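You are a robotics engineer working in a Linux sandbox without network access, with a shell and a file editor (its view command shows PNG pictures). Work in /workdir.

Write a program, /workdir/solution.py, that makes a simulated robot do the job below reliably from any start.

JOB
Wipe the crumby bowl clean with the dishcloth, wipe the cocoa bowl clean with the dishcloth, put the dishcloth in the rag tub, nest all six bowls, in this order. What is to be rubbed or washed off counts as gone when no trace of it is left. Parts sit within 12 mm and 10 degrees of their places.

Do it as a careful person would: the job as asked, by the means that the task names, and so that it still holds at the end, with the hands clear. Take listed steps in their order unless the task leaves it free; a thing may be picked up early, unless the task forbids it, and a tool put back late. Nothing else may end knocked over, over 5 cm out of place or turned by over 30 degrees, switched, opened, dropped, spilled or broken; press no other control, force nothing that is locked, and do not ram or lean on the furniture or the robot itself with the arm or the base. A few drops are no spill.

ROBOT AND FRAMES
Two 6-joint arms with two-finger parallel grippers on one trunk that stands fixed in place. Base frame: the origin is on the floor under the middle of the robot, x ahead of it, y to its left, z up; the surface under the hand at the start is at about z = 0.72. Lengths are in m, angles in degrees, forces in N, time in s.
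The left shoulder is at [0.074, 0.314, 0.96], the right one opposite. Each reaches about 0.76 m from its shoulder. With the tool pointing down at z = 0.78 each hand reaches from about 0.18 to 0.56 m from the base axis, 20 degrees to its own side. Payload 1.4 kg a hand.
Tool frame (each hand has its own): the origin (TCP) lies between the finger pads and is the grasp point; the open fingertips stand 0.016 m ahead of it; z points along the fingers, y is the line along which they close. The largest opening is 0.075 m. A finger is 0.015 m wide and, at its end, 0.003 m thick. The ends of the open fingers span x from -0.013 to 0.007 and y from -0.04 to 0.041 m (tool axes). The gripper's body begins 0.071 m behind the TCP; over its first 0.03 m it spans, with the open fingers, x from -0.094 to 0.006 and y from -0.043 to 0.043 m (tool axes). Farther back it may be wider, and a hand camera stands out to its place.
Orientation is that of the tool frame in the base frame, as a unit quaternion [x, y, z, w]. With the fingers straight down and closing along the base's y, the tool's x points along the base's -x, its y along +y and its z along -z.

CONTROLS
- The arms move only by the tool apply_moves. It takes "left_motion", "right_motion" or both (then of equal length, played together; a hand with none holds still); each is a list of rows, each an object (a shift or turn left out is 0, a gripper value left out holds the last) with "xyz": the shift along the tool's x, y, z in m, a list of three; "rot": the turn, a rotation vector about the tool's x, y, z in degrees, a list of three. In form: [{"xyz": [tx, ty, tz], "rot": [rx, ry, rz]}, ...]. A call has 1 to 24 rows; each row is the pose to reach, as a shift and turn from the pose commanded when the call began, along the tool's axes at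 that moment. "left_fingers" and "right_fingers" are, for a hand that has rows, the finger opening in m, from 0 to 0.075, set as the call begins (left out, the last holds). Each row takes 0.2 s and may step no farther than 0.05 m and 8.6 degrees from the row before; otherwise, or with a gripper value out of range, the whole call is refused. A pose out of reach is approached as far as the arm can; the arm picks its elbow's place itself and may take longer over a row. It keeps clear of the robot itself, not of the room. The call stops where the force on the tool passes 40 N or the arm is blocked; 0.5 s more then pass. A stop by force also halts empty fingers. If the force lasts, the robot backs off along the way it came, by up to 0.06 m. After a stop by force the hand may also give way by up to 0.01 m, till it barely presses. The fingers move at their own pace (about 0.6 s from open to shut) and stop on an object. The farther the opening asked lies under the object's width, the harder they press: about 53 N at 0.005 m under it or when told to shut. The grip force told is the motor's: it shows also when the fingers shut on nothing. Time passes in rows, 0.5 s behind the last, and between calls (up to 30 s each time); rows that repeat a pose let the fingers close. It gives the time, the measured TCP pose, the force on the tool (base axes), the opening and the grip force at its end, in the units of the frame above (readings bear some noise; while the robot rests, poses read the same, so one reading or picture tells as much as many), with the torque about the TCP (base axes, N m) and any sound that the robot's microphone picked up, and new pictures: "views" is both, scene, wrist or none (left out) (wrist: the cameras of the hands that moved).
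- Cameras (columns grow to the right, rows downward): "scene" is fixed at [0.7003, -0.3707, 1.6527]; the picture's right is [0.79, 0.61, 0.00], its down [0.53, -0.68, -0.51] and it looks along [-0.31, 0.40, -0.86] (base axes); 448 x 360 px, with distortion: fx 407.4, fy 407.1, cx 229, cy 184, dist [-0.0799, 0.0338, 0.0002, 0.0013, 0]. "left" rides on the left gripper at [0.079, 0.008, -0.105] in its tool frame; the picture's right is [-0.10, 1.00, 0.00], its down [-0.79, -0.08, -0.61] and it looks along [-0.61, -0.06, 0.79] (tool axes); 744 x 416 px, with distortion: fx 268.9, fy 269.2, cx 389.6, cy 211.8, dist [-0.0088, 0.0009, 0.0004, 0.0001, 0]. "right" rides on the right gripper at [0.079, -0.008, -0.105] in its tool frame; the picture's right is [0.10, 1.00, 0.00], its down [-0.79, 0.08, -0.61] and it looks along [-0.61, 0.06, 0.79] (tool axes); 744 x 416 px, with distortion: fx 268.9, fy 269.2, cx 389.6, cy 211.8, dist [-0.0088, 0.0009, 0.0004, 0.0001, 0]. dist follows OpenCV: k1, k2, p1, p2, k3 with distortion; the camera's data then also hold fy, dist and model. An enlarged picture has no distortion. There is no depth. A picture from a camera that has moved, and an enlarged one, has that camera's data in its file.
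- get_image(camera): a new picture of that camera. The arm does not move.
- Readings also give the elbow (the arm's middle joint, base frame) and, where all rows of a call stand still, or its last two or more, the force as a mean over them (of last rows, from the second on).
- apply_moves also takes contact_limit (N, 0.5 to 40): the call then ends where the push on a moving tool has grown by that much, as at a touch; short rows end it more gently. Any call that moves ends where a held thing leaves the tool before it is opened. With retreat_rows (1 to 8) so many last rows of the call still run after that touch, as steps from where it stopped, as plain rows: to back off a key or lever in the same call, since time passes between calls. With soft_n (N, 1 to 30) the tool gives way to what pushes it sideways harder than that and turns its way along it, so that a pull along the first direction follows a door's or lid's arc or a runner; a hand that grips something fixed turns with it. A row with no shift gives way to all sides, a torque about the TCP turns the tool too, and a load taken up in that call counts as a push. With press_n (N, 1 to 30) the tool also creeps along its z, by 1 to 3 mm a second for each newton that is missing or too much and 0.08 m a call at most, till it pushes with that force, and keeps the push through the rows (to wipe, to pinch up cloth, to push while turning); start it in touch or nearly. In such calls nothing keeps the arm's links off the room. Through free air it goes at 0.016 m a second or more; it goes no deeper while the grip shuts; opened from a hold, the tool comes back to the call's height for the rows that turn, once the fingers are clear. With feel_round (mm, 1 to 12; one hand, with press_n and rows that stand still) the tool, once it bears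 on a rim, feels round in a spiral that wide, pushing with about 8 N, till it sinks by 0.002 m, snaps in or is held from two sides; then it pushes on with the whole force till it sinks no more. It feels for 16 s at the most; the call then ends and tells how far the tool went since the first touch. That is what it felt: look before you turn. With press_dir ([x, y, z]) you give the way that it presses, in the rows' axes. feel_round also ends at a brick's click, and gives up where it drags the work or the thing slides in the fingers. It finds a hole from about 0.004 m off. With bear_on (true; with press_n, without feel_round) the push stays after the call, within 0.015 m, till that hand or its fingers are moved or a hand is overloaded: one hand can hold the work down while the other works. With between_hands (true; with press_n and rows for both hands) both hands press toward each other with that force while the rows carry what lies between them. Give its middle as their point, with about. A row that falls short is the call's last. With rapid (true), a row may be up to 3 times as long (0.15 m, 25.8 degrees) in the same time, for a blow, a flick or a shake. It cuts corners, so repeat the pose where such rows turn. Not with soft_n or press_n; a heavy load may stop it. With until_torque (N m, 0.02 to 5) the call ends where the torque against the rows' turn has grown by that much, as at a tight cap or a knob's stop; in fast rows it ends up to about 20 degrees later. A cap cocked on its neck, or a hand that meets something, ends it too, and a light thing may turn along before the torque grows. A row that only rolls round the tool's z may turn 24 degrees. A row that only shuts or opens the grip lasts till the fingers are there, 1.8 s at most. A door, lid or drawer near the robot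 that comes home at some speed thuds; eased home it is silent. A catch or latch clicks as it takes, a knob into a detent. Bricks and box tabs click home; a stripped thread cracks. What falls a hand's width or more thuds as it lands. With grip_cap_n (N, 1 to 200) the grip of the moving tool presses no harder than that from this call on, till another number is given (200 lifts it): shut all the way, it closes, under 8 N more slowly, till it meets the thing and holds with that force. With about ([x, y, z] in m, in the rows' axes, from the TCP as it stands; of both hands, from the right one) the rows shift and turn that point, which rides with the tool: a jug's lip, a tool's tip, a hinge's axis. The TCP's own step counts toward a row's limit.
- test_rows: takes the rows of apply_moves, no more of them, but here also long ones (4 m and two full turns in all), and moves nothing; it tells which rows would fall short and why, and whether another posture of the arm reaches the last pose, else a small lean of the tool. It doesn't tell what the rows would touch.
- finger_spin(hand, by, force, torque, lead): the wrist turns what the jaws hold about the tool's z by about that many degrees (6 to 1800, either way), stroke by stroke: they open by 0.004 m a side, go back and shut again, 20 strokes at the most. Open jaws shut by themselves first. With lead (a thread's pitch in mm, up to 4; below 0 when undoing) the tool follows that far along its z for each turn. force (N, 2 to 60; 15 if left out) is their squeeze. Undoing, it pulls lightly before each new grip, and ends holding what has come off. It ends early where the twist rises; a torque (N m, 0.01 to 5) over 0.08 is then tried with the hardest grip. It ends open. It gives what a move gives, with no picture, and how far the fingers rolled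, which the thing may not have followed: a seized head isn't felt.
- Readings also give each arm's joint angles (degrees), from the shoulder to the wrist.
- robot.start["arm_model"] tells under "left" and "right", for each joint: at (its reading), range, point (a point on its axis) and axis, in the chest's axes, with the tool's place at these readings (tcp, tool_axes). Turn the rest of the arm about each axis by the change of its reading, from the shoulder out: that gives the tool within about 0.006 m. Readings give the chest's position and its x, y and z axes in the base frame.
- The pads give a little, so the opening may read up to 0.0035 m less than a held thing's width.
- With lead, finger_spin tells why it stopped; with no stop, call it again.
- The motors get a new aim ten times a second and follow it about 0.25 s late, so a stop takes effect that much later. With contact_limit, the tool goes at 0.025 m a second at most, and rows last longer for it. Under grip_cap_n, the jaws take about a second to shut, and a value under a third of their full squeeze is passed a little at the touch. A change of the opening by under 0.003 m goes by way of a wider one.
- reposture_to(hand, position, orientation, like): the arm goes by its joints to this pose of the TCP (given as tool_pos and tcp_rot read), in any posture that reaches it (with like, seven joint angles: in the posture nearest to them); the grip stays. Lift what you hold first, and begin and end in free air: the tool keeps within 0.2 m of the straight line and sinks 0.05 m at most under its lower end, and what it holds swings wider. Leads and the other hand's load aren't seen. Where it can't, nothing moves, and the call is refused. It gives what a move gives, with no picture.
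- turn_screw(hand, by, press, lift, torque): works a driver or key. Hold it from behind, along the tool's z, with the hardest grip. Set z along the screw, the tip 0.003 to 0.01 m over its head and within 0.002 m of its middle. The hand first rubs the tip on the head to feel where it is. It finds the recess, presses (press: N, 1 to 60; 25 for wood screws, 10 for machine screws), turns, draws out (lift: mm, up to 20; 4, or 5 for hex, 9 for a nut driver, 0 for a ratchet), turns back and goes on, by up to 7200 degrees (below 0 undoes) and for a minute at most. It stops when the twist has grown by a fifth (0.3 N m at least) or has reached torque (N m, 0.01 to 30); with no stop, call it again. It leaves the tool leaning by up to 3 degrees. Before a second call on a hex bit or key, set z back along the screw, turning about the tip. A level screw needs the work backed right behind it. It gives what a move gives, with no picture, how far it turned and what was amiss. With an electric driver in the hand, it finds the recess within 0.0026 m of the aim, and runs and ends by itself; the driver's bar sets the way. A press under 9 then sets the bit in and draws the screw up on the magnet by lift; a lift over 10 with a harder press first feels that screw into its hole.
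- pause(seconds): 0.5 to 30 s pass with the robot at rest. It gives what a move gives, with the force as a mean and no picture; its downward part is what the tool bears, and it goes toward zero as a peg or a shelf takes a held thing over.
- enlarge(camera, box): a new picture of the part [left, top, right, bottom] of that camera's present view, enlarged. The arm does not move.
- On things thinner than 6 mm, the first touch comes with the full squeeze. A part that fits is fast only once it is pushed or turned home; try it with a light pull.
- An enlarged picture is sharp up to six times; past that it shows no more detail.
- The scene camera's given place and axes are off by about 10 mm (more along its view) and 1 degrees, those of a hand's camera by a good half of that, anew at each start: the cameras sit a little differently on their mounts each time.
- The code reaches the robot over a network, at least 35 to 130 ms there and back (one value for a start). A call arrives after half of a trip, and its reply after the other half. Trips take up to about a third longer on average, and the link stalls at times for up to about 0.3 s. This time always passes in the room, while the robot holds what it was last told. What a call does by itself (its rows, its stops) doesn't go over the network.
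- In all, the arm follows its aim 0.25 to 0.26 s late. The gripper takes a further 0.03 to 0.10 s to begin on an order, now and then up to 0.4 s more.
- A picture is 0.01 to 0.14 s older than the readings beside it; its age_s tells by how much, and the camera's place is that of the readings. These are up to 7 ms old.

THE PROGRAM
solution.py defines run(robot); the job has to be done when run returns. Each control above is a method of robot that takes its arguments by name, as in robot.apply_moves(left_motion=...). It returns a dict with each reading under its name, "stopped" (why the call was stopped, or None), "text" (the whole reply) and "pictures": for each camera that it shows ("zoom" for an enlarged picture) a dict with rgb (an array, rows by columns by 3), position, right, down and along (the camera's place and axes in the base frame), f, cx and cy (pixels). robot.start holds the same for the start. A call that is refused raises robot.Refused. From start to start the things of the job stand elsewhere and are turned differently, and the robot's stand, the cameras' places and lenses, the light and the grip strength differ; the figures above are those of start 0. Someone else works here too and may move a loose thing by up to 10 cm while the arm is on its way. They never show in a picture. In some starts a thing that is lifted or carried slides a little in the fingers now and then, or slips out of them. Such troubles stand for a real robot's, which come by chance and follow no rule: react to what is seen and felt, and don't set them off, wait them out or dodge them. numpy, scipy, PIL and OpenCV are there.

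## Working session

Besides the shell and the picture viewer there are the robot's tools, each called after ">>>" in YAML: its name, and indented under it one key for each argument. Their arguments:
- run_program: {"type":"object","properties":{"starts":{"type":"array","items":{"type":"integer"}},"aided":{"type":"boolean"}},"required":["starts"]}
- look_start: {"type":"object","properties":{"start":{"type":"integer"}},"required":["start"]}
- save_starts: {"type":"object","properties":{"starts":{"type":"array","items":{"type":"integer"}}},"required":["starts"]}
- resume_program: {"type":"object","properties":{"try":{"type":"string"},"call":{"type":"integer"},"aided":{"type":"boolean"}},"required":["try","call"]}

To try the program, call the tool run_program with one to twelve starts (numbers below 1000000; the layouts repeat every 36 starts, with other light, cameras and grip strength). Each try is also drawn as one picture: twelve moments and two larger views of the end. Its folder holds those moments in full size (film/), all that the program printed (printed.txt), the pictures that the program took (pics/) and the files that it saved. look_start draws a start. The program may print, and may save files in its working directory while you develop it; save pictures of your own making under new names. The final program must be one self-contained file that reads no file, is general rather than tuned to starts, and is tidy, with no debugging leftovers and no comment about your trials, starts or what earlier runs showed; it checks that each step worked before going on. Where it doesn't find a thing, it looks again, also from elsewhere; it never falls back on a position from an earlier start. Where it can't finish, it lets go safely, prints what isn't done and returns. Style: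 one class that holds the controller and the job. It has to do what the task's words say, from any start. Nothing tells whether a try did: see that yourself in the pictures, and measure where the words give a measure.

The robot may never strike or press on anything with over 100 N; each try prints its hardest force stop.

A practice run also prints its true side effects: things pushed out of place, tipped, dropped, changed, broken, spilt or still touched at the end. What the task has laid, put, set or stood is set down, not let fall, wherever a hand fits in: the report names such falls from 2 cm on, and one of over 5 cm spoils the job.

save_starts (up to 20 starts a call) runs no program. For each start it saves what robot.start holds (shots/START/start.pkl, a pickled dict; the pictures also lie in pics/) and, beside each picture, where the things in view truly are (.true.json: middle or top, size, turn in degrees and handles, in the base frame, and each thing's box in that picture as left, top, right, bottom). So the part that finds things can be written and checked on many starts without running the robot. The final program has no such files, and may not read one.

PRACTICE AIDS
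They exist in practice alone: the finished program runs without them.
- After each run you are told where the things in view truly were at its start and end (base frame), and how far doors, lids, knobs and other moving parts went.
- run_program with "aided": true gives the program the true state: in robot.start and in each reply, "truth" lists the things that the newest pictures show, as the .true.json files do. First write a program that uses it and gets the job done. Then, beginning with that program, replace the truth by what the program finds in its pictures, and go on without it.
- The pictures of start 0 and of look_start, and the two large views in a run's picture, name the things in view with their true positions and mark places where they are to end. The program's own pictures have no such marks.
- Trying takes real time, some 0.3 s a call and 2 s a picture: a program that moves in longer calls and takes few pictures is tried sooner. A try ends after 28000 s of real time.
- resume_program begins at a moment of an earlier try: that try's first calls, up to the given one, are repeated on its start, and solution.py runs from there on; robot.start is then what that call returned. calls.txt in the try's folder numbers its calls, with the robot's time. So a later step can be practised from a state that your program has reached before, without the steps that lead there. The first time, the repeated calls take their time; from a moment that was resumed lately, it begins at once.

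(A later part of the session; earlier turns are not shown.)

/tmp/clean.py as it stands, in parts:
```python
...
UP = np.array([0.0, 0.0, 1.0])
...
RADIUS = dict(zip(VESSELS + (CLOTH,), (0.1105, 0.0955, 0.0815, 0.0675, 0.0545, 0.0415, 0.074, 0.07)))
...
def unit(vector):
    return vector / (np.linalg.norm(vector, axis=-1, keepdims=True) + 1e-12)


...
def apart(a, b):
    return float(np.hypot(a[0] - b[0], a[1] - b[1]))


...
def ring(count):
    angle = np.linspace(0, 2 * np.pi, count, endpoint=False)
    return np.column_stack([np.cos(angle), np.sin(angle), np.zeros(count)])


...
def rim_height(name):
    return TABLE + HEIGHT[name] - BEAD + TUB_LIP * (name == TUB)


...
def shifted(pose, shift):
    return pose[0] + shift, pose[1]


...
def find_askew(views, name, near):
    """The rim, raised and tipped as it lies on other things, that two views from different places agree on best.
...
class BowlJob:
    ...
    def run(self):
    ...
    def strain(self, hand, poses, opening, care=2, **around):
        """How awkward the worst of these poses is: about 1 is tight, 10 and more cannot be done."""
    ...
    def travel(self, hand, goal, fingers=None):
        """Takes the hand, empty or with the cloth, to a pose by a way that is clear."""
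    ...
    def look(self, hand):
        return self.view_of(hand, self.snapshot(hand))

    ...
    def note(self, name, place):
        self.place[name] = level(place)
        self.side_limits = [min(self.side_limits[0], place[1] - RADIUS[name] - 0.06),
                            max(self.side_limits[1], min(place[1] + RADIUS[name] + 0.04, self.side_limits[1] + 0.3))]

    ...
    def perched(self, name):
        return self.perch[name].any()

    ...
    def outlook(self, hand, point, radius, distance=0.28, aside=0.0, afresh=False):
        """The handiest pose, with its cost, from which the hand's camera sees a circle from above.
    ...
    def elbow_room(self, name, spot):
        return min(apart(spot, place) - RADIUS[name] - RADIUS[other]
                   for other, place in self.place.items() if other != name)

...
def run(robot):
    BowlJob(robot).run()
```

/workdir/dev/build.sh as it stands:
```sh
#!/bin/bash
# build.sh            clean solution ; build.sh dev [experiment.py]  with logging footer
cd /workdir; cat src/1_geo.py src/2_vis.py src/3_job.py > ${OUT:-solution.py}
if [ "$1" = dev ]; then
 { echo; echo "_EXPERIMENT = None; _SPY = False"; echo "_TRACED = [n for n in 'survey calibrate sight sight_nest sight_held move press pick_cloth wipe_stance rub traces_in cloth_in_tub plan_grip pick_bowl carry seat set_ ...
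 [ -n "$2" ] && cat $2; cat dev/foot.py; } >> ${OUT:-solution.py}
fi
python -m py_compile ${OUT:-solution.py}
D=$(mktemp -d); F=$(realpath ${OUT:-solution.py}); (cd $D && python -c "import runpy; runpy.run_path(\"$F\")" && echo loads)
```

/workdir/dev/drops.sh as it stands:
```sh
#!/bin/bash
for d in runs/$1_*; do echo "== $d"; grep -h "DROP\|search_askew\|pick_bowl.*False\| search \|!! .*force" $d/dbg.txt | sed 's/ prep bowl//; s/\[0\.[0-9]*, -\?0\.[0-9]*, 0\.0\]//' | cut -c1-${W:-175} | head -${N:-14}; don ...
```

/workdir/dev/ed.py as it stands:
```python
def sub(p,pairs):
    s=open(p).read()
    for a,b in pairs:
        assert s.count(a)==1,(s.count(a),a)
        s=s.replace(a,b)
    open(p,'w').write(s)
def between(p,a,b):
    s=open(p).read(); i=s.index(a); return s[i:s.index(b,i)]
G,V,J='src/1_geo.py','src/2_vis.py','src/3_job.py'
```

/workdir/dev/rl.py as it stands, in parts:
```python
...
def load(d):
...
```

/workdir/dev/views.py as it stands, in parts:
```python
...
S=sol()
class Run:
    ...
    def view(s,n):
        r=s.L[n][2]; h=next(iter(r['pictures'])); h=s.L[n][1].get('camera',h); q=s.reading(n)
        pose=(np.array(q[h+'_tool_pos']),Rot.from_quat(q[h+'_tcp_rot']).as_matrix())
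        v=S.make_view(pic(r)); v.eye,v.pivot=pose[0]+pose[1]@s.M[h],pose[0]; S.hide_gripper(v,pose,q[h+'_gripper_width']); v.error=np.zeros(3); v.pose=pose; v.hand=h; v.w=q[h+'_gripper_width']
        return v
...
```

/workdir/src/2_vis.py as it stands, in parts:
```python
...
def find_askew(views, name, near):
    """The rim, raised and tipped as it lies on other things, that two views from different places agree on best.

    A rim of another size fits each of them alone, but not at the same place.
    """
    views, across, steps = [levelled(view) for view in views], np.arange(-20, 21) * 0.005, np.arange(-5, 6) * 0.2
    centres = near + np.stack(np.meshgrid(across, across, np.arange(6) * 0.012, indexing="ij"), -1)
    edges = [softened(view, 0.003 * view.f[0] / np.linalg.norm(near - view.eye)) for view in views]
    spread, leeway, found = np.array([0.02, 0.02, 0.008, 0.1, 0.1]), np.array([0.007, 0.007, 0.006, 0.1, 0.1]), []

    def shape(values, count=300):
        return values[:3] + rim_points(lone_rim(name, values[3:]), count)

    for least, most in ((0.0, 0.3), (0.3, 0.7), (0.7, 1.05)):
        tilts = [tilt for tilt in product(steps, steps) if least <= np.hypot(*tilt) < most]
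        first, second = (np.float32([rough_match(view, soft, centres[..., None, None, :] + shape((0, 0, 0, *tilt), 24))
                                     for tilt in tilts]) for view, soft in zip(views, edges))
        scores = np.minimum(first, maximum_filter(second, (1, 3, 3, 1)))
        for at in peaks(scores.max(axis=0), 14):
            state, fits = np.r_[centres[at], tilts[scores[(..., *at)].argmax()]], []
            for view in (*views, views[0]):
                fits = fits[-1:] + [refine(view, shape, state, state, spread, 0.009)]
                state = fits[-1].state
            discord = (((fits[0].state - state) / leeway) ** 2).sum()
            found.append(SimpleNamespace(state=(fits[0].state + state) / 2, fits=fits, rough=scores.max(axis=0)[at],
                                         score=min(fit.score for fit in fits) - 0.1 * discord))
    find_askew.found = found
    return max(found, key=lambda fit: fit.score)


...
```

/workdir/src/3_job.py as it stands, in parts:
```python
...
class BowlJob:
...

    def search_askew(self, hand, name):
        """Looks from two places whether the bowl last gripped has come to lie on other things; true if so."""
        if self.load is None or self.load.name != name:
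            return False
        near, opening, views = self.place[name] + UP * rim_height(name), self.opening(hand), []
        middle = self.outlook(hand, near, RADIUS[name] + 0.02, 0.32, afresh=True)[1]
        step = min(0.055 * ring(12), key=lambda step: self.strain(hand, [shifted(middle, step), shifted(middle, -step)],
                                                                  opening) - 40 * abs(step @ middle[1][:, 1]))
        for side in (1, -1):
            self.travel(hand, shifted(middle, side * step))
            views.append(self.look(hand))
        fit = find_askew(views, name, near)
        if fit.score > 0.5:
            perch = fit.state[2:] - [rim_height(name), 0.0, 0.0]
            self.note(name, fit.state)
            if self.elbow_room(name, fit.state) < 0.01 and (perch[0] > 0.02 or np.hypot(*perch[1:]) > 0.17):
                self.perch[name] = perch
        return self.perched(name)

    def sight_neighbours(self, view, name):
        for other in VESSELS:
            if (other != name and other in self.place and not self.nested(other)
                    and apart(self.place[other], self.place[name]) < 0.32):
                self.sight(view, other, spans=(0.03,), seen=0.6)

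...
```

>>> run_program:
  starts: [188,189,190,191,192,193,194,195]
  aided: true

```text
start 188: the program ran to its end; ended at 346 s after 263 calls; force stops 0; side effects: none; picture: runs/036_start188/film.png
truly, at the start (base frame, m): dishcloth middle [0.415, -0.298, 0.725]; crumby bowl middle [0.563, 0.09, 0.75], turned -90.0 degrees; cocoa bowl middle [0.416, -0.116, 0.747], turned -90.0 degrees; rag tub top [0.705, -0.187, 0.724], turned -86.0 degrees; prep bowl middle [0.466, 0.294, 0.745], turned -94.0 degrees; prep bowl middle [0.794, 0.249, 0.743], turned 47.0 degrees; prep bowl middle [0.466, 0.464, 0.74], turned 18.0 degrees; prep bowl middle [0.391, 0.064, 0.738], turned -84.0 degrees; rag tub middle [0.705, -0.187, 0.758], turned -86.0 degrees
truly, at the end (base frame, m): dishcloth middle [0.415, -0.298, 0.725]; crumby bowl middle [0.591, 0.108, 0.75], turned -88.0 degrees; cocoa bowl middle [0.59, 0.109, 0.749], turned -83.0 degrees; rag tub top [0.705, -0.187, 0.724], turned -86.0 degrees; prep bowl middle [0.593, 0.11, 0.749], turned -98.0 degrees; prep bowl middle [0.594, 0.106, 0.749], turned 35.0 degrees; prep bowl middle [0.596, 0.108, 0.749], turned -10.0 degrees; prep bowl middle [0.595, 0.105, 0.749], turned -71.0 degrees
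truly, parts that move: pastry box lid flap turns from 90 (shut) to 0 (open) degrees: 0 at the start, 0 to 0 on the way, 0 at the end
nest True

start 189: the program ran to its end; ended at 209 s after 159 calls; force stops 0; side effects: none; picture: runs/036_start189/film.png
truly, at the start (base frame, m): dishcloth middle [0.415, -0.398, 0.725]; crumby bowl middle [0.563, -0.01, 0.75], turned -90.0 degrees; cocoa bowl middle [0.429, -0.219, 0.747], turned -91.0 degrees; rag tub top [0.71, -0.314, 0.724], turned -85.0 degrees; prep bowl middle [0.419, 0.203, 0.745], turned -100.0 degrees; prep bowl middle [0.652, 0.218, 0.743], turned 5.0 degrees; prep bowl middle [0.478, 0.397, 0.74], turned 115.0 degrees; prep bowl middle [0.372, 0.021, 0.738], turned -85.0 degrees; rag tub middle [0.71, -0.314, 0.758], turned -85.0 degrees
truly, at the end (base frame, m): dishcloth middle [0.415, -0.398, 0.725]; crumby bowl middle [0.575, -0.011, 0.75], turned -90.0 degrees; cocoa bowl middle [0.575, -0.01, 0.749], turned -86.0 degrees; rag tub top [0.71, -0.314, 0.724], turned -85.0 degrees; prep bowl middle [0.579, -0.009, 0.749], turned -106.0 degrees; prep bowl middle [0.579, -0.008, 0.749], turned -22.0 degrees; prep bowl middle [0.576, -0.01, 0.749], turned 79.0 degrees; prep bowl middle [0.578, -0.009, 0.749], turned -56.0 degrees
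truly, parts that move: pastry box lid flap turns from 90 (shut) to 0 (open) degrees: 0 at the start, 0 to 0 on the way, 0 at the end
nest True

start 190: the program ran to its end; ended at 296 s after 207 calls; force stops 0; side effects: none; picture: runs/036_start190/film.png
truly, at the start (base frame, m): dishcloth middle [0.265, -0.348, 0.725]; crumby bowl middle [0.413, 0.04, 0.75], turned -90.0 degrees; cocoa bowl middle [0.275, -0.171, 0.747], turned -91.0 degrees; rag tub top [0.488, -0.174, 0.724], turned -92.0 degrees; prep bowl middle [0.245, 0.251, 0.745], turned -91.0 degrees; prep bowl middle [0.539, 0.369, 0.743], turned -71.0 degrees; prep bowl middle [0.277, 0.472, 0.74], turned -134.0 degrees; prep bowl middle [0.207, 0.041, 0.738], turned -85.0 degrees; rag tub middle [0.488, -0.174, 0.758], turned -92.0 degrees
truly, at the end (base frame, m): dishcloth middle [0.265, -0.348, 0.725]; crumby bowl middle [0.433, 0.052, 0.75], turned -92.0 degrees; cocoa bowl middle [0.437, 0.055, 0.749], turned -141.0 degrees; prep bowl middle [0.435, 0.054, 0.749], turned -67.0 degrees; prep bowl middle [0.434, 0.051, 0.749], turned -93.0 degrees; prep bowl middle [0.434, 0.05, 0.749], turned 142.0 degrees; prep bowl middle [0.438, 0.051, 0.749], turned -44.0 degrees; rag tub middle [0.488, -0.174, 0.758], turned -92.0 degrees; pastry box lid flap middle [0.37, -0.641, 0.721], turned to 0.0 degrees (shut 90.0, open 0.0)
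truly, parts that move: pastry box lid flap turns from 90 (shut) to 0 (open) degrees: 0 at the start, 0 to 0 on the way, 0 at the end
nest True

start 191: the program ran to its end; ended at 367 s after 267 calls; force stops 0; side effects: none; picture: runs/036_start191/film.png
truly, at the start (base frame, m): dishcloth middle [0.315, -0.398, 0.725]; crumby bowl middle [0.463, -0.01, 0.75], turned -90.0 degrees; cocoa bowl middle [0.327, -0.219, 0.747], turned -92.0 degrees; rag tub top [0.569, -0.31, 0.724], turned -84.0 degrees; prep bowl middle [0.316, 0.186, 0.745], turned -94.0 degrees; prep bowl middle [0.549, 0.194, 0.743], turned -173.0 degrees; prep bowl middle [0.329, 0.375, 0.74], turned -50.0 degrees; prep bowl middle [0.288, -0.02, 0.738], turned -89.0 degrees; rag tub middle [0.569, -0.31, 0.758], turned -84.0 degrees
truly, at the end (base frame, m): dishcloth middle [0.315, -0.398, 0.725]; crumby bowl middle [0.503, -0.031, 0.75], turned -98.0 degrees; cocoa bowl middle [0.504, -0.03, 0.749], turned -100.0 degrees; prep bowl middle [0.505, -0.029, 0.749], turned -47.0 degrees; prep bowl middle [0.505, -0.027, 0.749], turned -162.0 degrees; prep bowl middle [0.506, -0.032, 0.749], turned -113.0 degrees; prep bowl middle [0.505, -0.028, 0.749], turned -121.0 degrees; rag tub middle [0.569, -0.31, 0.758], turned -84.0 degrees
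truly, parts that move: pastry box lid flap turns from 90 (shut) to 0 (open) degrees: 0 at the start, 0 to 0 on the way, 0 at the end
nest True

start 192: the program ran to its end; ended at 196 s after 124 calls; force stops 0; side effects: none; picture: runs/036_start192/film.png
truly, at the start (base frame, m): dishcloth middle [0.315, -0.298, 0.725]; crumby bowl middle [0.463, 0.09, 0.75], turned -90.0 degrees; cocoa bowl middle [0.324, -0.126, 0.747], turned -93.0 degrees; rag tub top [0.578, -0.209, 0.724], turned -112.0 degrees; prep bowl middle [0.392, 0.293, 0.745], turned -84.0 degrees; prep bowl middle [0.673, 0.264, 0.743], turned 13.0 degrees; prep bowl middle [0.383, 0.479, 0.74], turned 60.0 degrees; prep bowl middle [0.27, 0.068, 0.738], turned -103.0 degrees; rag tub middle [0.578, -0.209, 0.758], turned -112.0 degrees
truly, at the end (base frame, m): dishcloth middle [0.315, -0.298, 0.725]; crumby bowl middle [0.485, 0.081, 0.75], turned -91.0 degrees; cocoa bowl middle [0.482, 0.078, 0.749], turned -105.0 degrees; rag tub top [0.578, -0.209, 0.724], turned -112.0 degrees; prep bowl middle [0.482, 0.079, 0.749], turned -109.0 degrees; prep bowl middle [0.555, 0.16, 0.802], turned 14.0 degrees; prep bowl middle [0.383, 0.479, 0.74], turned 60.0 degrees; prep bowl middle [0.27, 0.068, 0.738], turned -103.0 degrees; pastry box lid flap middle [0.42, -0.591, 0.721], turned to 0.0 degrees (shut 90.0, open 0.0); pastry box left lid wing middle [0.329, -0.684, 0.721], turned to 0.0 degrees (shut 90.0, open 0.0)
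truly, parts that move: pastry box lid flap turns from 90 (shut) to 0 (open) degrees: 0 at the start, 0 to 0 on the way, 0 at the end; pastry box left lid wing turns from 90 (shut) to 0 (open) degrees: 0 at the start, 0 to 0 on the way, 0 at the end; pastry box lid turns from 90 (shut) to 0 (open) degrees: 0 at the start, 0 to 0 on the way, 0 at the end
STOP the medium prep bowl is not to be found

start 193: the program ran to its end; ended at 250 s after 186 calls; force stops 0; side effects: none; picture: runs/036_start193/film.png
truly, at the start (base frame, m): dishcloth middle [0.415, -0.398, 0.725]; crumby bowl middle [0.563, -0.01, 0.75], turned -90.0 degrees; cocoa bowl middle [0.429, -0.235, 0.747], turned -90.0 degrees; rag tub top [0.677, -0.32, 0.724], turned -65.0 degrees; prep bowl middle [0.42, 0.18, 0.745], turned -90.0 degrees; prep bowl middle [0.68, 0.344, 0.743], turned -82.0 degrees; prep bowl middle [0.453, 0.354, 0.74], turned 35.0 degrees; prep bowl middle [0.371, -0.051, 0.738], turned -94.0 degrees; rag tub middle [0.677, -0.32, 0.758], turned -65.0 degrees
truly, at the end (base frame, m): dishcloth middle [0.415, -0.398, 0.725]; crumby bowl middle [0.623, 0.029, 0.75], turned -81.0 degrees; cocoa bowl middle [0.617, 0.029, 0.749], turned -87.0 degrees; rag tub top [0.677, -0.32, 0.724], turned -65.0 degrees; prep bowl middle [0.621, 0.025, 0.749], turned -87.0 degrees; prep bowl middle [0.619, 0.029, 0.749], turned -109.0 degrees; prep bowl middle [0.549, 0.155, 0.759], turned 25.0 degrees; prep bowl middle [0.371, -0.051, 0.738], turned -94.0 degrees
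STOP the small prep bowl is not to be found

start 194: the program ran to its end; ended at 305 s after 223 calls; force stops 0; side effects: none; picture: runs/036_start194/film.png
truly, at the start (base frame, m): dishcloth middle [0.315, -0.348, 0.725]; crumby bowl middle [0.463, 0.04, 0.75], turned -90.0 degrees; cocoa bowl middle [0.323, -0.174, 0.747], turned -92.0 degrees; rag tub top [0.543, -0.196, 0.724], turned -116.0 degrees; prep bowl middle [0.348, 0.246, 0.745], turned -96.0 degrees; prep bowl middle [0.637, 0.266, 0.743], turned 172.0 degrees; prep bowl middle [0.449, 0.426, 0.74], turned -24.0 degrees; prep bowl middle [0.278, 0.031, 0.738], turned -71.0 degrees; rag tub middle [0.543, -0.196, 0.758], turned -116.0 degrees
truly, at the end (base frame, m): dishcloth middle [0.315, -0.348, 0.725]; crumby bowl middle [0.491, 0.034, 0.75], turned -91.0 degrees; cocoa bowl middle [0.489, 0.033, 0.749], turned -132.0 degrees; rag tub top [0.543, -0.196, 0.724], turned -116.0 degrees; prep bowl middle [0.489, 0.035, 0.749], turned -95.0 degrees; prep bowl middle [0.491, 0.036, 0.749], turned -157.0 degrees; prep bowl middle [0.488, 0.032, 0.749], turned -48.0 degrees; prep bowl middle [0.492, 0.032, 0.749], turned -111.0 degrees; rag tub middle [0.543, -0.196, 0.758], turned -116.0 degrees; pastry box lid flap middle [0.42, -0.641, 0.721], turned to 0.0 degrees (shut 90.0, open 0.0)
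truly, parts that move: pastry box lid flap turns from 90 (shut) to 0 (open) degrees: 0 at the start, 0 to 0 on the way, 0 at the end
nest True

start 195: the program ran to its end; ended at 303 s after 198 calls; force stops 0; side effects: none; picture: runs/036_start195/film.png
truly, at the start (base frame, m): dishcloth middle [0.265, -0.298, 0.725]; crumby bowl middle [0.413, 0.09, 0.75], turned -90.0 degrees; cocoa bowl middle [0.264, -0.125, 0.747], turned -93.0 degrees; rag tub top [0.513, -0.143, 0.724], turned -67.0 degrees; prep bowl middle [0.316, 0.339, 0.745], turned -90.0 degrees; prep bowl middle [0.511, 0.351, 0.743], turned 100.0 degrees; prep bowl middle [0.305, 0.496, 0.74], turned -177.0 degrees; prep bowl middle [0.228, 0.092, 0.738], turned -75.0 degrees; rag tub middle [0.513, -0.143, 0.758], turned -67.0 degrees
truly, at the end (base frame, m): dishcloth middle [0.265, -0.298, 0.725]; crumby bowl middle [0.413, 0.09, 0.75], turned -90.0 degrees; cocoa bowl middle [0.411, 0.089, 0.749], turned -134.0 degrees; rag tub top [0.513, -0.143, 0.724], turned -67.0 degrees; prep bowl middle [0.413, 0.094, 0.749], turned -138.0 degrees; prep bowl middle [0.412, 0.09, 0.749], turned 104.0 degrees; prep bowl middle [0.412, 0.094, 0.749], turned 143.0 degrees; prep bowl middle [0.367, 0.102, 0.789], turned 5.0 degrees; pastry box lid flap middle [0.37, -0.591, 0.721], turned to 0.0 degrees (shut 90.0, open 0.0); pastry box left lid wing middle [0.279, -0.684, 0.721], turned to 0.0 degrees (shut 90.0, open 0.0); rag tub middle [0.513, -0.143, 0.758], turned -67.0 degrees; pastry box lid middle [0.37, -0.686, 0.721], turned to 0.0 degrees (shut 90.0, open 0.0)
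truly, parts that move: pastry box lid flap turns from 90 (shut) to 0 (open) degrees: 0 at the start, 0 to 0 on the way, 0 at the end; pastry box left lid wing turns from 90 (shut) to 0 (open) degrees: 0 at the start, 0 to 0 on the way, 0 at the end; pastry box lid turns from 90 (shut) to 0 (open) degrees: 0 at the start, 0 to 0 on the way, 0 at the end
STOP the tiny prep bowl is not to be found
```

```bash
cd /workdir; W=260 N=20 dev/drops.sh 036 | sed 's/\[\(-\?[0-9.]*, \)\{8,\}.*//' 
```

```text
== runs/036_start188
34 DROP cocoa bowl 0.067 [-42. -62.  57.] tilt 13 w 0.007
67 DROP large 0.099 [-60.  87.  54.] tilt 0 w 0.0001
72-76 t108 search_askew left large -> True perch[59.5, 0.4, 0.6] at TRUE[0.53, 0.195, 0.804] t0 
115 DROP medium 0.101 [84. 58. 54.] tilt 3 w 0.0056
166 DROP small 0.133 [-50. 138.   9.] tilt 49 w 0.0
172-176 t232 search_askew left small -> True perch[6.9, -44.5, -16.8] at TRUE[0.54, 0.246, 0.759] t49 
167-176 t232 pick_bowl small left 2.618 1 0.367 -> False 
216 DROP tiny 0.118 [-134.  -21.   -1.] tilt 33 w 0.0001
222-226 t296 search_askew left tiny -> True perch[8.3, -0.1, -29.8] at TRUE[0.456, 0.087, 0.749] t33 
217-226 t296 pick_bowl tiny left 3.403 -1 0.332 -> False 
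== runs/036_start189
34 DROP cocoa bowl 0.105 [-44. -82.  56.] tilt 0 w 0.0001
40-44 t66 search_askew right cocoa bowl -> True perch[54.9, -2.2, -1.5] at TRUE[0.518, -0.092, 0.806] t0 
35-44 t66 pick_bowl cocoa bowl right 3.142 1 0.506 -> False 
82 DROP large 0.098 [-44.  82.  57.] tilt 3 w 0.0058
121 DROP medium 0.079 [ 4.  2. -1.] tilt 0 w 0.0
138 DROP small 0.054 [ 3.  3. -1.] tilt 0 w 0.0
155 DROP tiny 0.034 [ 3.  2. -1.] tilt 0 w 0.0
== runs/036_start190
32 DROP cocoa bowl 0.066 [-7. -7.  1.] tilt 2 w 0.0
57 DROP large 0.12 [-99. 115.  23.] tilt 44 w 0.0001
63-67 t95 search_askew left large -> True perch[14.0, -33.0, -27.9] at TRUE[0.333, 0.167, 0.773] t44 
58-67 t95 pick_bowl large left 1.833 1 0.506 -> False 
107 DROP medium 0.046 [ 4.  3. -1.] tilt 0 w 0.0001
122 DROP small 0.062 [-152.  397.  -10.] tilt 0 w 0.0
164 DROP tiny 0.072 [-64.  -4.  42.] tilt 9 w 0.0
169-173 t238 search_askew left tiny -> False perch at[0.364, 0.043, 0.0] TRUE[0.369, 0.048, 0.792] t9 
177-181 t259 search_askew left tiny -> True perch[51.5, -1.5, 4.8] at TRUE[0.369, 0.048, 0.792] t9 
== runs/036_start191
40 DROP cocoa bowl 0.128 [-146. -195.   25.] tilt 34 w 0.0031
92 DROP large 0.069 [-48.  62.  56.] tilt 5 w 0.0063
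132 DROP medium 0.028 [ 3.  6. -1.] tilt 0 w 0.0001
148 DROP small 0.117 [-75. 147. -10.] tilt 0 w 0.0001
149-152 t204 pick_bowl small left 2.094 1 0.367 -> False 
193 DROP tiny 0.122 [-138.    8.   -2.] tilt 27 w 0.0001
199-203 t262 search_askew right tiny -> False perch at[0.386, -0.018, 0.0] TRUE[0.365, -0.023, 0.748] t27 
203-230 t311 search tiny -> None 
194-230 t311 pick_bowl tiny right 3.142 1 0.332 -> False 
236-240 t326 search_askew right tiny -> True perch[14.3, -0.4, -25.3] at TRUE[0.365, -0.023, 0.748] t27 
230-240 t326 pick_bowl tiny right 3.927 1 0.332 -> False 
== runs/036_start192
43 DROP cocoa bowl 0.091 [-2. -3. -1.] tilt 0 w 0.0
60 DROP large 0.032 [-3. -2. -1.] tilt 0 w 0.0001
77 DROP medium 0.111 [70. 79. 52.] tilt 0 w 0.0
83-87 t126 search_askew left medium -> False perch at[0.561, 0.156, 0.0] TRUE[0.555, 0.16, 0.802] t0 
== runs/036_start193
33 DROP cocoa bowl 0.088 [-50. -82.  58.] tilt 5 w 0.0073
77 DROP large 0.053 [-49.  29.  52.] tilt 13 w 0.0063
120 DROP medium 0.059 [-4.  0. -1.] tilt 0 w 0.0
138 DROP small 0.126 [-74. 126.   9.] tilt 52 w 0.0
144-149 t181 search_askew left small -> False perch at[0.566, 0.141, 0.0] TRUE[0.549, 0.155, 0.759] t52 
== runs/036_start194
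36 DROP cocoa bowl 0.048 [-32. -56.  56.] tilt 8 w 0.0067
68 DROP large 0.081 [-54.  78.  57.] tilt 6 w 0.0056
111 DROP medium 0.107 [ 73. 157.  -1.] tilt 9 w 0.0
116-120 t151 search_askew left medium -> True perch[5.2, -5.7, 9.7] at TRUE[0.564, 0.191, 0.749] t9 
160 DROP small 0.033 [ 0.  7. -1.] tilt 0 w 0.0
183 DROP tiny 0.109 [-145.    7.  -12.] tilt 0 w 0.0002
188-192 t256 search_askew left tiny -> False perch at[0.382, 0.034, 0.0] TRUE[0.346, 0.041, 0.738] t0 
== runs/036_start195
24 DROP cocoa bowl 0.044 [-2. -5. -1.] tilt 0 w 0.0001
41 DROP large 0.061 [-10.   1.   1.] tilt 2 w 0.0
74 DROP medium 0.041 [ 3. 31. 20.] tilt 37 w 0.0
79-83 t118 search_askew left medium -> True perch[17.8, 38.9, -5.4] at TRUE[0.416, 0.121, 0.77] t37 
127 DROP small 0.078 [-1.  4. -1.] tilt 0 w 0.0001
144 DROP tiny 0.06 [-46.  12.  39.] tilt 10 w 0.0
149-153 t215 search_askew left tiny -> False perch at[0.351, 0.098, 0.0] TRUE[0.367, 0.102, 0.789] t10 
157-161 t235 search_askew left tiny -> False perch at[0.351, 0.098, 0.0] TRUE[0.367, 0.102, 0.789] t10 
```

```bash
cd /workdir && cat dev/t_askew.py; cat dev/m.py; cat dev/rl.py; grep -h search_askew runs/036_*/dbg.txt | sed 's/.*-> //' | python -c "
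import sys,re
for l in sys.stdin:
    a,b=l.rsplit(' [',1); print(a[:5], a[a.find('TRUE'):], sorted(eval('['+b),reverse=True)[:4])"; python dev/m.py 4 036_190:171,173 036_191:201,203 036_192:85,87 036_193:147,149 036_195:151,153,159,161
```

```text
import sys,re,time; sys.path.insert(0,'dev')
from views import *
from multiprocessing import Pool
def cases(run):
    R=Run(run); out=[]; E={'left':np.zeros(3),'right':np.zeros(3)}; seen=set()
    for line in R.dbg:
        m=re.match(r'(\d+)-(\d+) t\d+ (\w+) ',line)
        if not m: continue
        n=int(m[2])
        if m[3] in('sight','sight_nest'):
            k=n
            while R.L[k][0]!='get_image': k-=1
            E[R.L[k][1]['camera']]=np.array(eval(line.split(' E')[-1]))*[.001,np.pi/180,np.pi/180]
        if m[3]=='search_askew':
            h,name=re.search(r'search_askew (\w+) (.*?) ->',line).groups(); t=R.truth(n)[name]
            key=(name,tuple(np.round(t['centre'],2)),h)
            if key in seen: continue
            seen.add(key); out.append(dict(run=run,n=n,name=name,error=E[h].copy(),t=t))
    return out
def one(c):
    R=Run(c['run']); V=[R.view(c['n']-2),R.view(c['n'])]; name=c['name']
    for v in V: v.error=c['error']
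    t=time.process_time()
    near=S.level(np.array(c['t']['centre']))+[.02,-.02,S.rim_height(name)]
    S.find_askew(V,name,near)
    out=f"{c['run']} {c['n']} {name} t{c['t']['tilt']} z{c['t']['centre'][2]} cpu{time.process_time()-t:.0f}"
    for f in sorted(S.find_askew.found,key=lambda f:-f.score)[:3]:
        f.centre,f.tilt=f.state[:3],f.state[3:]
        mid=f.centre-S.turn([*f.tilt,0])[:,2]*(S.HEIGHT[name]/2-S.BEAD); d=f.fits[1].state-f.fits[0].state; b=S.unit(V[1].eye-V[0].eye)
        out+=f"\n   #{[id(x) for x in S.find_askew.found].index(id(f))} err{np.round((mid-c['t']['centre'])*1000)} tilt{np.degrees(np.hypot(*f.tilt)):.0f} rough{f.rough:.2f} s{np.round([x.score for x in f.fits],2)} along{d[:3]@b*1000:.0f} across{np.cross(d[:3],b)[2]*1000:.0f} dz{d[2]*1000:.0f} dt{np.degrees(np.hypot(*d[3:])):.0f} S{f.score:.2f}"
    return out
if __name__=='__main__':
    C=[c for r in sorted(os.listdir('runs')) if r[:3] in sys.argv[1:] for c in cases(r)]
    with Pool(2) as p: print('\n'.join(p.map(one,C,chunksize=1)))
import sys; sys.path.insert(0,'dev')
from rl import *
ims=[]
for a in sys.argv[2:]:
    r,n=a.split(':'); r=[d for d in os.listdir('runs') if d.startswith(r.replace('_','_start'))][0]; L=load(r)
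    for k in n.split(','):
        im=(255*(pic(L[int(k)][2])['rgb']/255)**0.7).astype(np.uint8)
        ims.append(label(im[:,100:-100] if im.shape[1]>600 else im,f'{r[-3:]}:{k}'))
nc=int(sys.argv[1]); mosaic(ims,'dev/a.png',nc,1500//nc)
import pickle,glob,json,cv2,numpy as np,sys,os,importlib.util
def load(d):
    L=[]
    files=sorted(f for f in glob.glob(f'runs/{d}/pics/*.png') if '/000_' not in f)
    if not os.path.exists(f'runs/{d}/log.pkl'):
        L=[('start',{},{})]
        for line in open(f'runs/{d}/calls.txt'):
            n=line.split()[3]; r={}
            if n in ('get_image','enlarge'):
                f=files.pop(0); r={'pictures':{f[:-4].split('_')[-1]:dict(json.load(open(f[:-3]+'json')),file=f)}}
            L.append((n,{},r))
        return L
    with open(f'runs/{d}/log.pkl','rb') as f:
        while True:
            try: L.append(pickle.load(f))
            except Exception: break
    for n,k,r in L:
        for c,p in r['pictures'].items(): p['file']=f'runs/{d}/pics/000_{c}.png' if n=='start' else files.pop(0) if files else None
    return L
def pic(r,c=None):
    c=c or next(iter(r['pictures'])); p=r['pictures'][c]; return dict(p,rgb=cv2.imread(p['file'])[...,::-1].copy())
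def sol():
    os.system('OUT=/tmp/clean.py dev/build.sh')
    spec=importlib.util.spec_from_file_location('S','/tmp/clean.py'); S=importlib.util.module_from_spec(spec); spec.loader.exec_module(S); return S
def mosaic(ims,out,ncol=2,w=744):
    ims=[cv2.resize(i,(w,int(i.shape[0]*w/i.shape[1])),interpolation=cv2.INTER_AREA) for i in ims]; h=max(i.shape[0] for i in ims)
    M=np.zeros((h*((len(ims)+ncol-1)//ncol),w*ncol,3),np.uint8)
    for k,i in enumerate(ims): M[k//ncol*h:k//ncol*h+i.shape[0],k%ncol*w:k%ncol*w+w]=i
    cv2.imwrite(out,M[...,::-1])
def label(im,t):
    im=np.ascontiguousarray(im); cv2.putText(im,str(t),(5,22),0,0.7,(255,255,0),2); return im
if __name__=='__main__':
    L=load(sys.argv[1]); ns=list(map(int,sys.argv[3:])); nc=int(sys.argv[2])
    mosaic([label((255*(pic(L[n][2])['rgb']/255)**0.75).astype(np.uint8),n) for n in ns],'dev/a.png',nc,744 if nc<3 else 1500//nc)
True  TRUE[0.53, 0.195, 0.804] t0 [0.88, 0.32, 0.32, 0.28]
True  TRUE[0.54, 0.246, 0.759] t49 [0.56, 0.56, 0.56, 0.56]
True  TRUE[0.456, 0.087, 0.749] t33 [0.84, 0.84, 0.82, 0.17]
True  TRUE[0.518, -0.092, 0.806] t0 [0.67, 0.65, 0.64, 0.37]
True  TRUE[0.333, 0.167, 0.773] t44 [0.69, 0.69, 0.67, 0.41]
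False TRUE[0.369, 0.048, 0.792] t9 [0.49, 0.48, 0.33, 0.32]
True  TRUE[0.369, 0.048, 0.792] t9 [0.59, 0.58, 0.3, 0.26]
False TRUE[0.365, -0.023, 0.748] t27 [0.39, 0.37, 0.23, 0.22]
True  TRUE[0.365, -0.023, 0.748] t27 [0.58, 0.58, 0.57, 0.37]
False TRUE[0.555, 0.16, 0.802] t0 [0.5, 0.25, 0.21, 0.2]
False TRUE[0.549, 0.155, 0.759] t52 [0.5, 0.39, 0.26, 0.24]
True  TRUE[0.564, 0.191, 0.749] t9 [0.53, 0.48, 0.4, 0.19]
False TRUE[0.346, 0.041, 0.738] t0 [0.39, 0.34, 0.25, 0.23]
True  TRUE[0.416, 0.121, 0.77] t37 [0.51, 0.27, 0.24, 0.19]
False TRUE[0.367, 0.102, 0.789] t10 [0.4, 0.36, 0.19, 0.17]
False TRUE[0.367, 0.102, 0.789] t10 [0.42, 0.42, 0.33, 0.28]
```

View /workdir/dev/a.png

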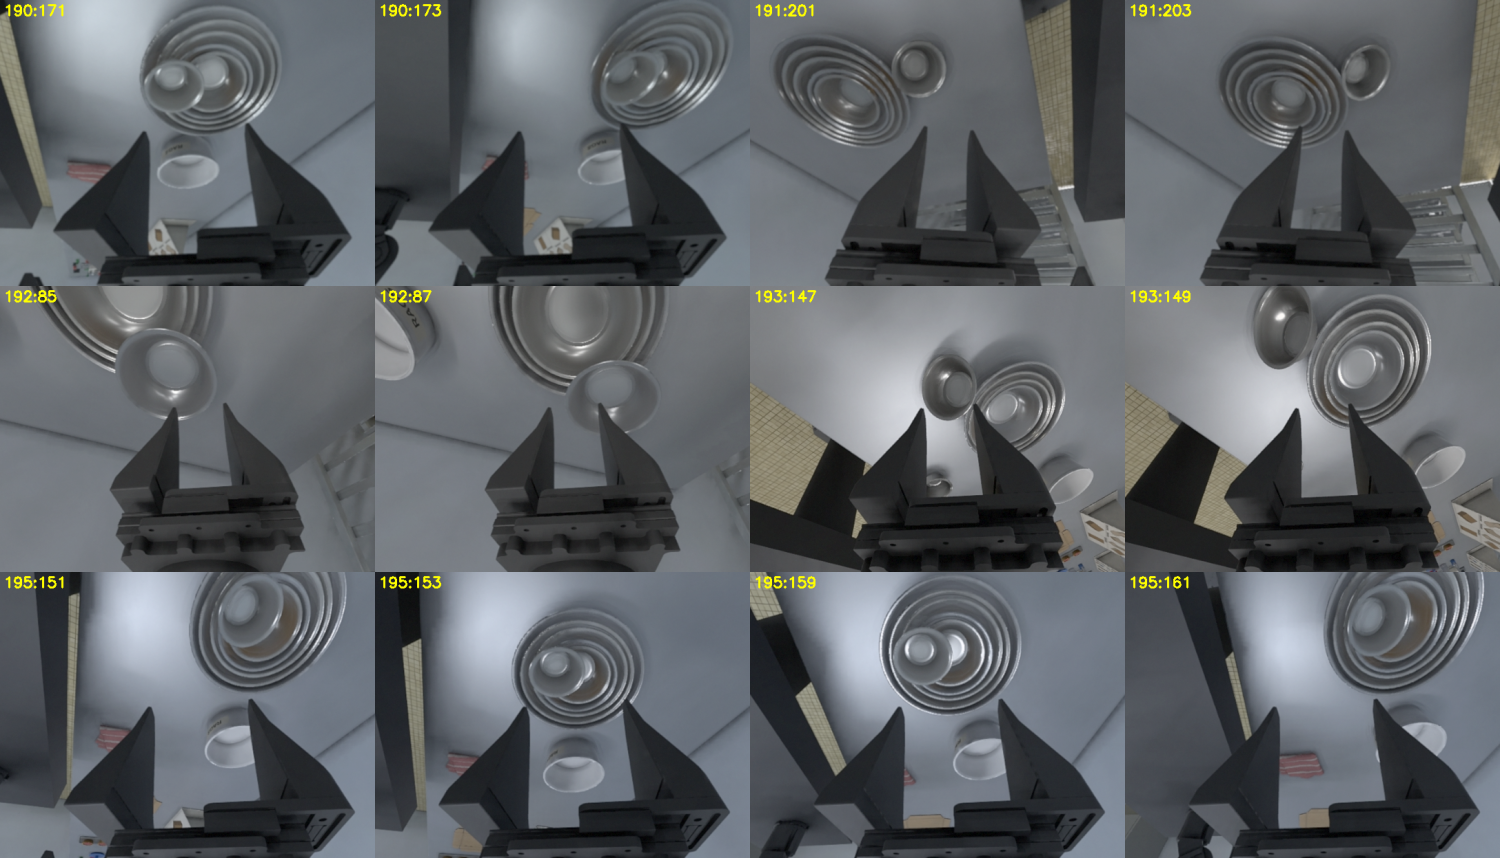

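```bash
cd /workdir && export OMP_NUM_THREADS=1 && python - <<'E'
import re
s=open('dev/t_askew.py').read()
s=s.replace("V=[R.view(c['n']-2),R.view(c['n'])]","V=[R.view(k) for k in [k for k in range(c['n']+1) if R.L[k][0]=='get_image'][-2:]]").replace("if key in seen: continue","if key in seen and run[:3]=='034': continue")
s=s.replace("for f in sorted(S.find_askew.found,key=lambda f:-f.score)[:3]:\n","shown=set()\n    for f in sorted(S.find_askew.found,key=lambda f:-f.score):\n")
s=s.replace("        out+=f\"\\n   #","        ok=np.linalg.norm(mid-c['t']['centre'])<.018\n        if ok in shown: continue\n        shown.add(ok)\n        out+=f\"\\n   {'T' if ok else 'f'} #")
open('dev/t_askew.py','w').write(s)
E
time python dev/t_askew.py 036
```

```text
loads
036_start188 76 large prep bowl t0 z0.804 cpu7
   T #0 err[1. 1. 1.] tilt1 rough0.43 s[0.98 0.9 ] along-1 across-2 dz0 dt1 S0.88
   f #32 err[ -4. -47. -53.] tilt48 rough0.30 s[0.34 0.37] along2 across4 dz-2 dt5 S0.23
036_start188 176 small prep bowl t49 z0.759 cpu7
   T #37 err[ 3.  1. -6.] tilt48 rough0.31 s[0.59 0.66] along1 across-1 dz-1 dt2 S0.56
   f #12 err[  76. -119.   14.] tilt25 rough0.21 s[0.31 0.3 ] along-1 across1 dz-1 dt4 S0.25
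036_start188 226 tiny prep bowl t33 z0.749 cpu7
   T #14 err[-1. -2. -0.] tilt30 rough0.47 s[0.96 0.88] along0 across-1 dz-2 dt2 S0.85
   f #29 err[96. 28. 63.] tilt64 rough0.37 s[0.36 0.43] along2 across0 dz7 dt6 S0.10
036_start189 44 cocoa bowl t0 z0.806 cpu7
   f #1 err[  5. -18.  -4.] tilt3 rough0.36 s[0.88 0.8 ] along3 across7 dz3 dt0 S0.65
   T #5 err[  5. -17.   0.] tilt2 rough0.26 s[0.69 0.79] along4 across7 dz-4 dt5 S0.43
036_start190 67 large prep bowl t44 z0.773 cpu7
   T #28 err[ 0. -1. -7.] tilt43 rough0.38 s[0.87 0.72] along-1 across3 dz-0 dt1 S0.70
   f #24 err[  82. -114.   14.] tilt6 rough0.27 s[0.77 0.71] along-8 across-3 dz-6 dt1 S0.47
036_start190 173 tiny prep bowl t9 z0.792 cpu7
   T #0 err[ 7. -3.  1.] tilt5 rough0.34 s[0.55 0.72] along2 across3 dz-1 dt3 S0.51
   f #29 err[101. -64. -13.] tilt41 rough0.46 s[0.71 0.38] along-2 across1 dz1 dt3 S0.34
036_start190 181 tiny prep bowl t9 z0.792 cpu7
   T #1 err[ 5. -3. -2.] tilt5 rough0.36 s[0.68 0.72] along0 across3 dz-3 dt3 S0.60
   f #20 err[106. -69. -33.] tilt36 rough0.31 s[0.4  0.38] along3 across0 dz-3 dt4 S0.30
036_start191 203 tiny prep bowl t27 z0.748 cpu7
   T #0 err[4. 5. 7.] tilt25 rough0.37 s[0.81 0.74] along-3 across-8 dz7 dt4 S0.39
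   f #16 err[125.  -7.  40.] tilt14 rough0.36 s[0.39 0.47] along-2 across-1 dz3 dt6 S0.26
036_start191 240 tiny prep bowl t27 z0.748 cpu7
   T #14 err[ 2. 12.  5.] tilt25 rough0.41 s[0.74 0.82] along-1 across-7 dz-3 dt3 S0.58
   f #35 err[ 78. -69.  18.] tilt56 rough0.31 s[0.71 0.45] along2 across3 dz0 dt3 S0.38
036_start192 87 medium prep bowl t0 z0.802 cpu7
   T #0 err[ 1. -2. -3.] tilt1 rough0.32 s[0.64 0.61] along-5 across-3 dz3 dt1 S0.51
   f #17 err[ -59. -112.  -19.] tilt29 rough0.29 s[0.57 0.51] along1 across-1 dz-2 dt2 S0.49
036_start193 149 small prep bowl t52 z0.759 cpu7
   f #17 err[ 80. -99.  38.] tilt31 rough0.37 s[0.49 0.49] along1 across-2 dz-4 dt5 S0.36
   T #30 err[2. 2. 9.] tilt54 rough0.39 s[0.56 0.64] along-0 across4 dz-6 dt6 S0.33
036_start194 120 medium prep bowl t9 z0.749 cpu7
   T #3 err[-2.  1. -0.] tilt11 rough0.38 s[0.69 0.84] along3 across4 dz4 dt3 S0.57
   f #37 err[ -73. -116.   59.] tilt66 rough0.33 s[0.54 0.65] along7 across-2 dz1 dt5 S0.36
036_start194 192 tiny prep bowl t0 z0.738 cpu7
   T #31 err[ 6.  8. -7.] tilt14 rough0.35 s[0.6  0.77] along3 across2 dz-3 dt8 S0.36
   f #16 err[120. -17.  44.] tilt35 rough0.36 s[0.26 0.4 ] along-7 across4 dz3 dt2 S0.11
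036_start195 83 medium prep bowl t37 z0.77 cpu7
   T #15 err[ 2. 16. -5.] tilt39 rough0.34 s[0.73 0.78] along-1 across-6 dz-7 dt1 S0.50
   f #14 err[-2.  7. 39.] tilt14 rough0.39 s[0.53 0.49] along-9 across-2 dz1 dt3 S0.29
036_start195 153 tiny prep bowl t10 z0.789 cpu7
   T #0 err[-2. 10.  4.] tilt8 rough0.37 s[0.67 0.73] along2 across-11 dz1 dt2 S0.40
   f #37 err[88.  5.  6.] tilt54 rough0.38 s[0.34 0.31] along-2 across2 dz1 dt3 S0.27
036_start195 161 tiny prep bowl t10 z0.789 cpu7
   T #0 err[-1. 11.  1.] tilt8 rough0.36 s[0.71 0.68] along0 across-11 dz-3 dt1 S0.40
   f #36 err[ 84. -49.   1.] tilt54 rough0.39 s[0.39 0.42] along0 across-8 dz1 dt3 S0.25
real	0m57.678s
user	1m39.681s
sys	0m12.968s
```

```bash
cd /workdir && PYTHONPATH=dev python - <<'E'
from ed import *
sub(V,[('''    """The rim, raised and tipped as it lies on other things, that two views from different places agree on best.

    A rim of another size fits each of them alone, but not at the same place.
    """
''','''    """Rims, raised and tipped as if they lay on other things, scored by how well two views agree on them.

    A rim of another size fits each view alone, but at places that differ along the step between the two.
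    """
'''),
('''    spread, leeway, found = np.array([0.02, 0.02, 0.008, 0.1, 0.1]), np.array([0.007, 0.007, 0.006, 0.1, 0.1]), []
''','''    spread, leeway = np.array([0.02, 0.02, 0.008, 0.1, 0.1]), np.array([0.015, 0.015, 0.008, 0.13, 0.13])
    way, found = unit(views[1].eye - views[0].eye), []
'''),
('''            discord = (((fits[0].state - state) / leeway) ** 2).sum()
            found.append(SimpleNamespace(state=(fits[0].state + state) / 2, fits=fits, rough=scores.max(axis=0)[at],
                                         score=min(fit.score for fit in fits) - 0.1 * discord))
    find_askew.found = found
    return max(found, key=lambda fit: fit.score)
''','''            gap = fits[0].state - state
            discord = ((gap / leeway) ** 2).sum() + (gap[:3] @ way / 0.0065) ** 2
            found.append(SimpleNamespace(state=state + gap / 2, score=min(fit.score for fit in fits) - 0.1 * discord))
    return found
''')])
s=open(J).read()
a=s.index('    def search_askew'); b=s.index('    def sight_neighbours')
s=s[:a]+'''    def view_pair(self, hand, point, radius):
        """Two views of a circle from a new side, a sideways step apart."""
        middle, opening, views = self.outlook(hand, point, radius, 0.32, afresh=True)[1], self.opening(hand), []
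        step = min(0.055 * ring(12), key=lambda step: self.strain(hand, [shifted(middle, step), shifted(middle, -step)],
                                                                  opening) - 40 * abs(step @ middle[1][:, 1]))
        for side in (1, -1):
            self.travel(hand, shifted(middle, side * step))
            views.append(self.look(hand))
        return views

    def search_askew(self, hand, name):
        """Looks whether the bowl last gripped has come to lie on other things; true if so.

        A doubtful find is believed once looks from other sides bear it out. No bowl lies level over a hollow.
        """
        if self.load is None or self.load.name != name:
            return False
        near, earlier = self.place[name] + UP * rim_height(name), []
        for _ in range(3):
            fits = [fit for fit in find_askew(self.view_pair(hand, near, RADIUS[name] + 0.02), name, near)
                    if np.hypot(*fit.state[3:]) > 0.3 or all(apart(fit.state, place) > 0.6 * RADIUS[name]
                                                             for other, place in self.place.items() if other != name)]
            for fit in fits:
                fit.score += max([0.0] + [other.score - 0.25 for other in earlier
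                                          if (np.abs(fit.state - other.state) < [0.025, 0.025, 0.02, 0.25, 0.25]).all()])
            earlier += fits
            best = max(earlier, key=lambda fit: fit.score)
            if best.score > 0.62:
                perch = best.state[2:] - [rim_height(name), 0.0, 0.0]
                self.note(name, best.state)
                if self.elbow_room(name, best.state) < 0.01 and (perch[0] > 0.02 or np.hypot(*perch[1:]) > 0.17):
                    self.perch[name] = perch
                break
        return self.perched(name)

'''+s[b:]
open(J,'w').write(s)
E
sed -i 's/ + str(\[round(float(f.score), 2) for f in getattr(find_askew, .found., \[\])\])//' dev/foot.py
cat >> dev/x_drop.py <<'E'
_fa = find_askew
def find_askew(views, name, near):
    r = _fa(views, name, near); out = []
    for f in sorted(r, key=lambda f: -f.score):
        if all(apart(f.state, o.state) > 0.02 for o in out): out.append(f)
    print('   ASKEW', *[f"{np.round(f.state[:3], 3).tolist()}t{np.degrees(np.hypot(*f.state[3:])):.0f}s{f.score:.2f}" for f in out[:2]], file=_dbg)
    return r
E
sed -i 's/DROP\\|/DROP\\|ASKEW\\|/' dev/drops.sh
dev/build.sh dev dev/x_drop.py; sed -n '/^1[67]. /,$p' runs/036_start190/dbg.txt | head -3; awk -F'[- ]' '$1>=160 && $1<=182' runs/036_start190/dbg.txt | cut -c1-170
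```

```text
loads
164 DROP tiny prep bowl 0.072 [-64.  -4.  42.] tilt 9 w 0.0
159-164 t219 carry left -> False 
164-164 t219 secure left -> False 
164 DROP tiny prep bowl 0.072 [-64.  -4.  42.] tilt 9 w 0.0
164-164 t219 secure left -> False 
164-165 t220 move left -> True err[-0.7, -0.5, 0.6] z0.8891 w0.0 
164-165 t220 put_aside left -> None 
165-166 t221 move left -> True err[0.7, 0.3, 3.1] z0.9181 w0.0747 
167-167 t221 read_nest tiny prep bowl 0.670 -> False [4, 3] [2, 3] [1, 0] [3, 3] TRUE [0.433, 0.052] [4, 3, -1]t0 [2, 2, -1]t0 [1, -1, -1]t0 [4, 2, -1]t0
167-168 t230 move left -> True err[-0.8, 0.7, -0.2] z0.9324 w0.0747 
169-169 t230 read_nest tiny prep bowl 0.590 -> False [4, 3] [2, 3] [1, 0] [3, 3] TRUE [0.433, 0.052] [4, 3, -1]t0 [2, 2, -1]t0 [1, -1, -1]t0 [4, 2, -1]t0
169-170 t237 move left -> True err[1.7, -1.2, 0.1] z0.9532 w0.0747 
171-172 t238 move left -> True err[-0.7, -1.4, 0.3] z0.9534 w0.0747 
169-173 t238 search_askew left tiny prep bowl -> False perch[0.0, 0.0, 0.0] at[0.364, 0.043, 0.0] TRUE[0.369, 0.048, 0.792] t9 [0.49, 0.48, -0.31, 0.19, 0.1, -1.57, -0.11
173-173 t238 sight_nest -> fit[436.4, 49.3, 780.0] tilt[-1.7, -0.8] s0.67 v0.94 err[3.4, -2.7, 2.5] E1,-1.5,-1.8
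173-174 t249 move left -> True err[-2.1, 3.2, -4.7] z0.9488 w0.0747 
175-175 t249 read_nest tiny prep bowl 0.510 -> False [4, 3] [2, 3] [1, 0] [3, 3] TRUE [0.433, 0.052] [4, 3, -1]t0 [2, 2, -1]t0 [1, -1, -1]t0 [4, 2, -1]t0
175-176 t255 move left -> True err[1.2, 1.0, 2.9] z0.9545 w0.0747 
177-177 t255 sight tiny prep bowl -> None  E1,-1.5,-1.8
177-178 t257 move left -> True err[-2.1, -1.6, -2.5] z0.9503 w0.0747 
179-180 t259 move left -> True err[1.9, -1.0, 1.8] z0.9546 w0.0747 
177-181 t259 search_askew left tiny prep bowl -> True perch[51.5, -1.5, 4.8] at[0.375, 0.045, 0.0] TRUE[0.369, 0.048, 0.792] t9 [0.58, 0.59, 0.04, 0.14, 0.19, 0.17, 0.16,
175-181 t259 relocate left tiny prep bowl -> None perch[51.5, -1.5, 4.8] at[0.375, 0.045, 0.0] TRUE[0.369, 0.048, 0.792] t9 [0.58, 0.59, 0.04, 0.14, 0.19, 0.17, 0.16, 0.1
165-181 t259 sits_in_nest tiny prep bowl -> False [4, 3] [2, 3] [1, 0] [3, 3] TRUE [0.433, 0.052] [4, 3, -1]t0 [2, 2, -1]t0 [1, -1, -1]t0 [4, 2, -1]t0
181-181 t259 plan_grip tiny prep bowl -> (left, 3.403, -1, 0.332) 
181-182 t268 move left -> True err[0.6, -1.1, -0.7] z0.9116 w0.0325 
181-189 t274 pick_bowl tiny prep bowl left 3.403 -1 0.332 -> True 
181-204 t291 transfer tiny prep bowl -> True 
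```

```bash
cd /workdir && PYTHONPATH=dev python - <<'E'
from ed import *
s=open(J).read()
a=s.index('    def search_askew'); b=s.index('    def sight_neighbours')
s=s[:a]+'''    def search_askew(self, hand, name):
        """Looks whether the bowl last gripped has come to lie on other things; true if so.

        A doubtful find is believed if a look from another side bears it out. No bowl lies level over a hollow.
        """
        if self.load is None or self.load.name != name:
            return False
        near, earlier, alike = self.place[name] + UP * rim_height(name), [], [0.025, 0.025, 0.02, 0.25, 0.25]
        for least in (0.62, 0.55):
            fits = [fit for fit in find_askew(self.view_pair(hand, near, RADIUS[name] + 0.02), name, near)
                    if np.hypot(*fit.state[3:]) > 0.3 or all(apart(fit.state, place) > 0.6 * RADIUS[name]
                                                             for other, place in self.place.items() if other != name)]
            for fit in fits:
                fit.score += max([0.0] + [other.score - 0.25 for other in earlier
                                          if (np.abs(fit.state - other.state) < alike).all()])
            earlier += fits
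            best = max(earlier, key=lambda fit: fit.score)
            if best.score > least:
                perch = best.state[2:] - [rim_height(name), 0.0, 0.0]
                self.note(name, best.state)
                if self.elbow_room(name, best.state) < 0.01 and (perch[0] > 0.02 or np.hypot(*perch[1:]) > 0.17):
                    self.perch[name] = perch
                break
        return self.perched(name)

'''+s[b:]
open(J,'w').write(s)
E
dev/build.sh dev dev/x_drop.py
```

```text
loads
```

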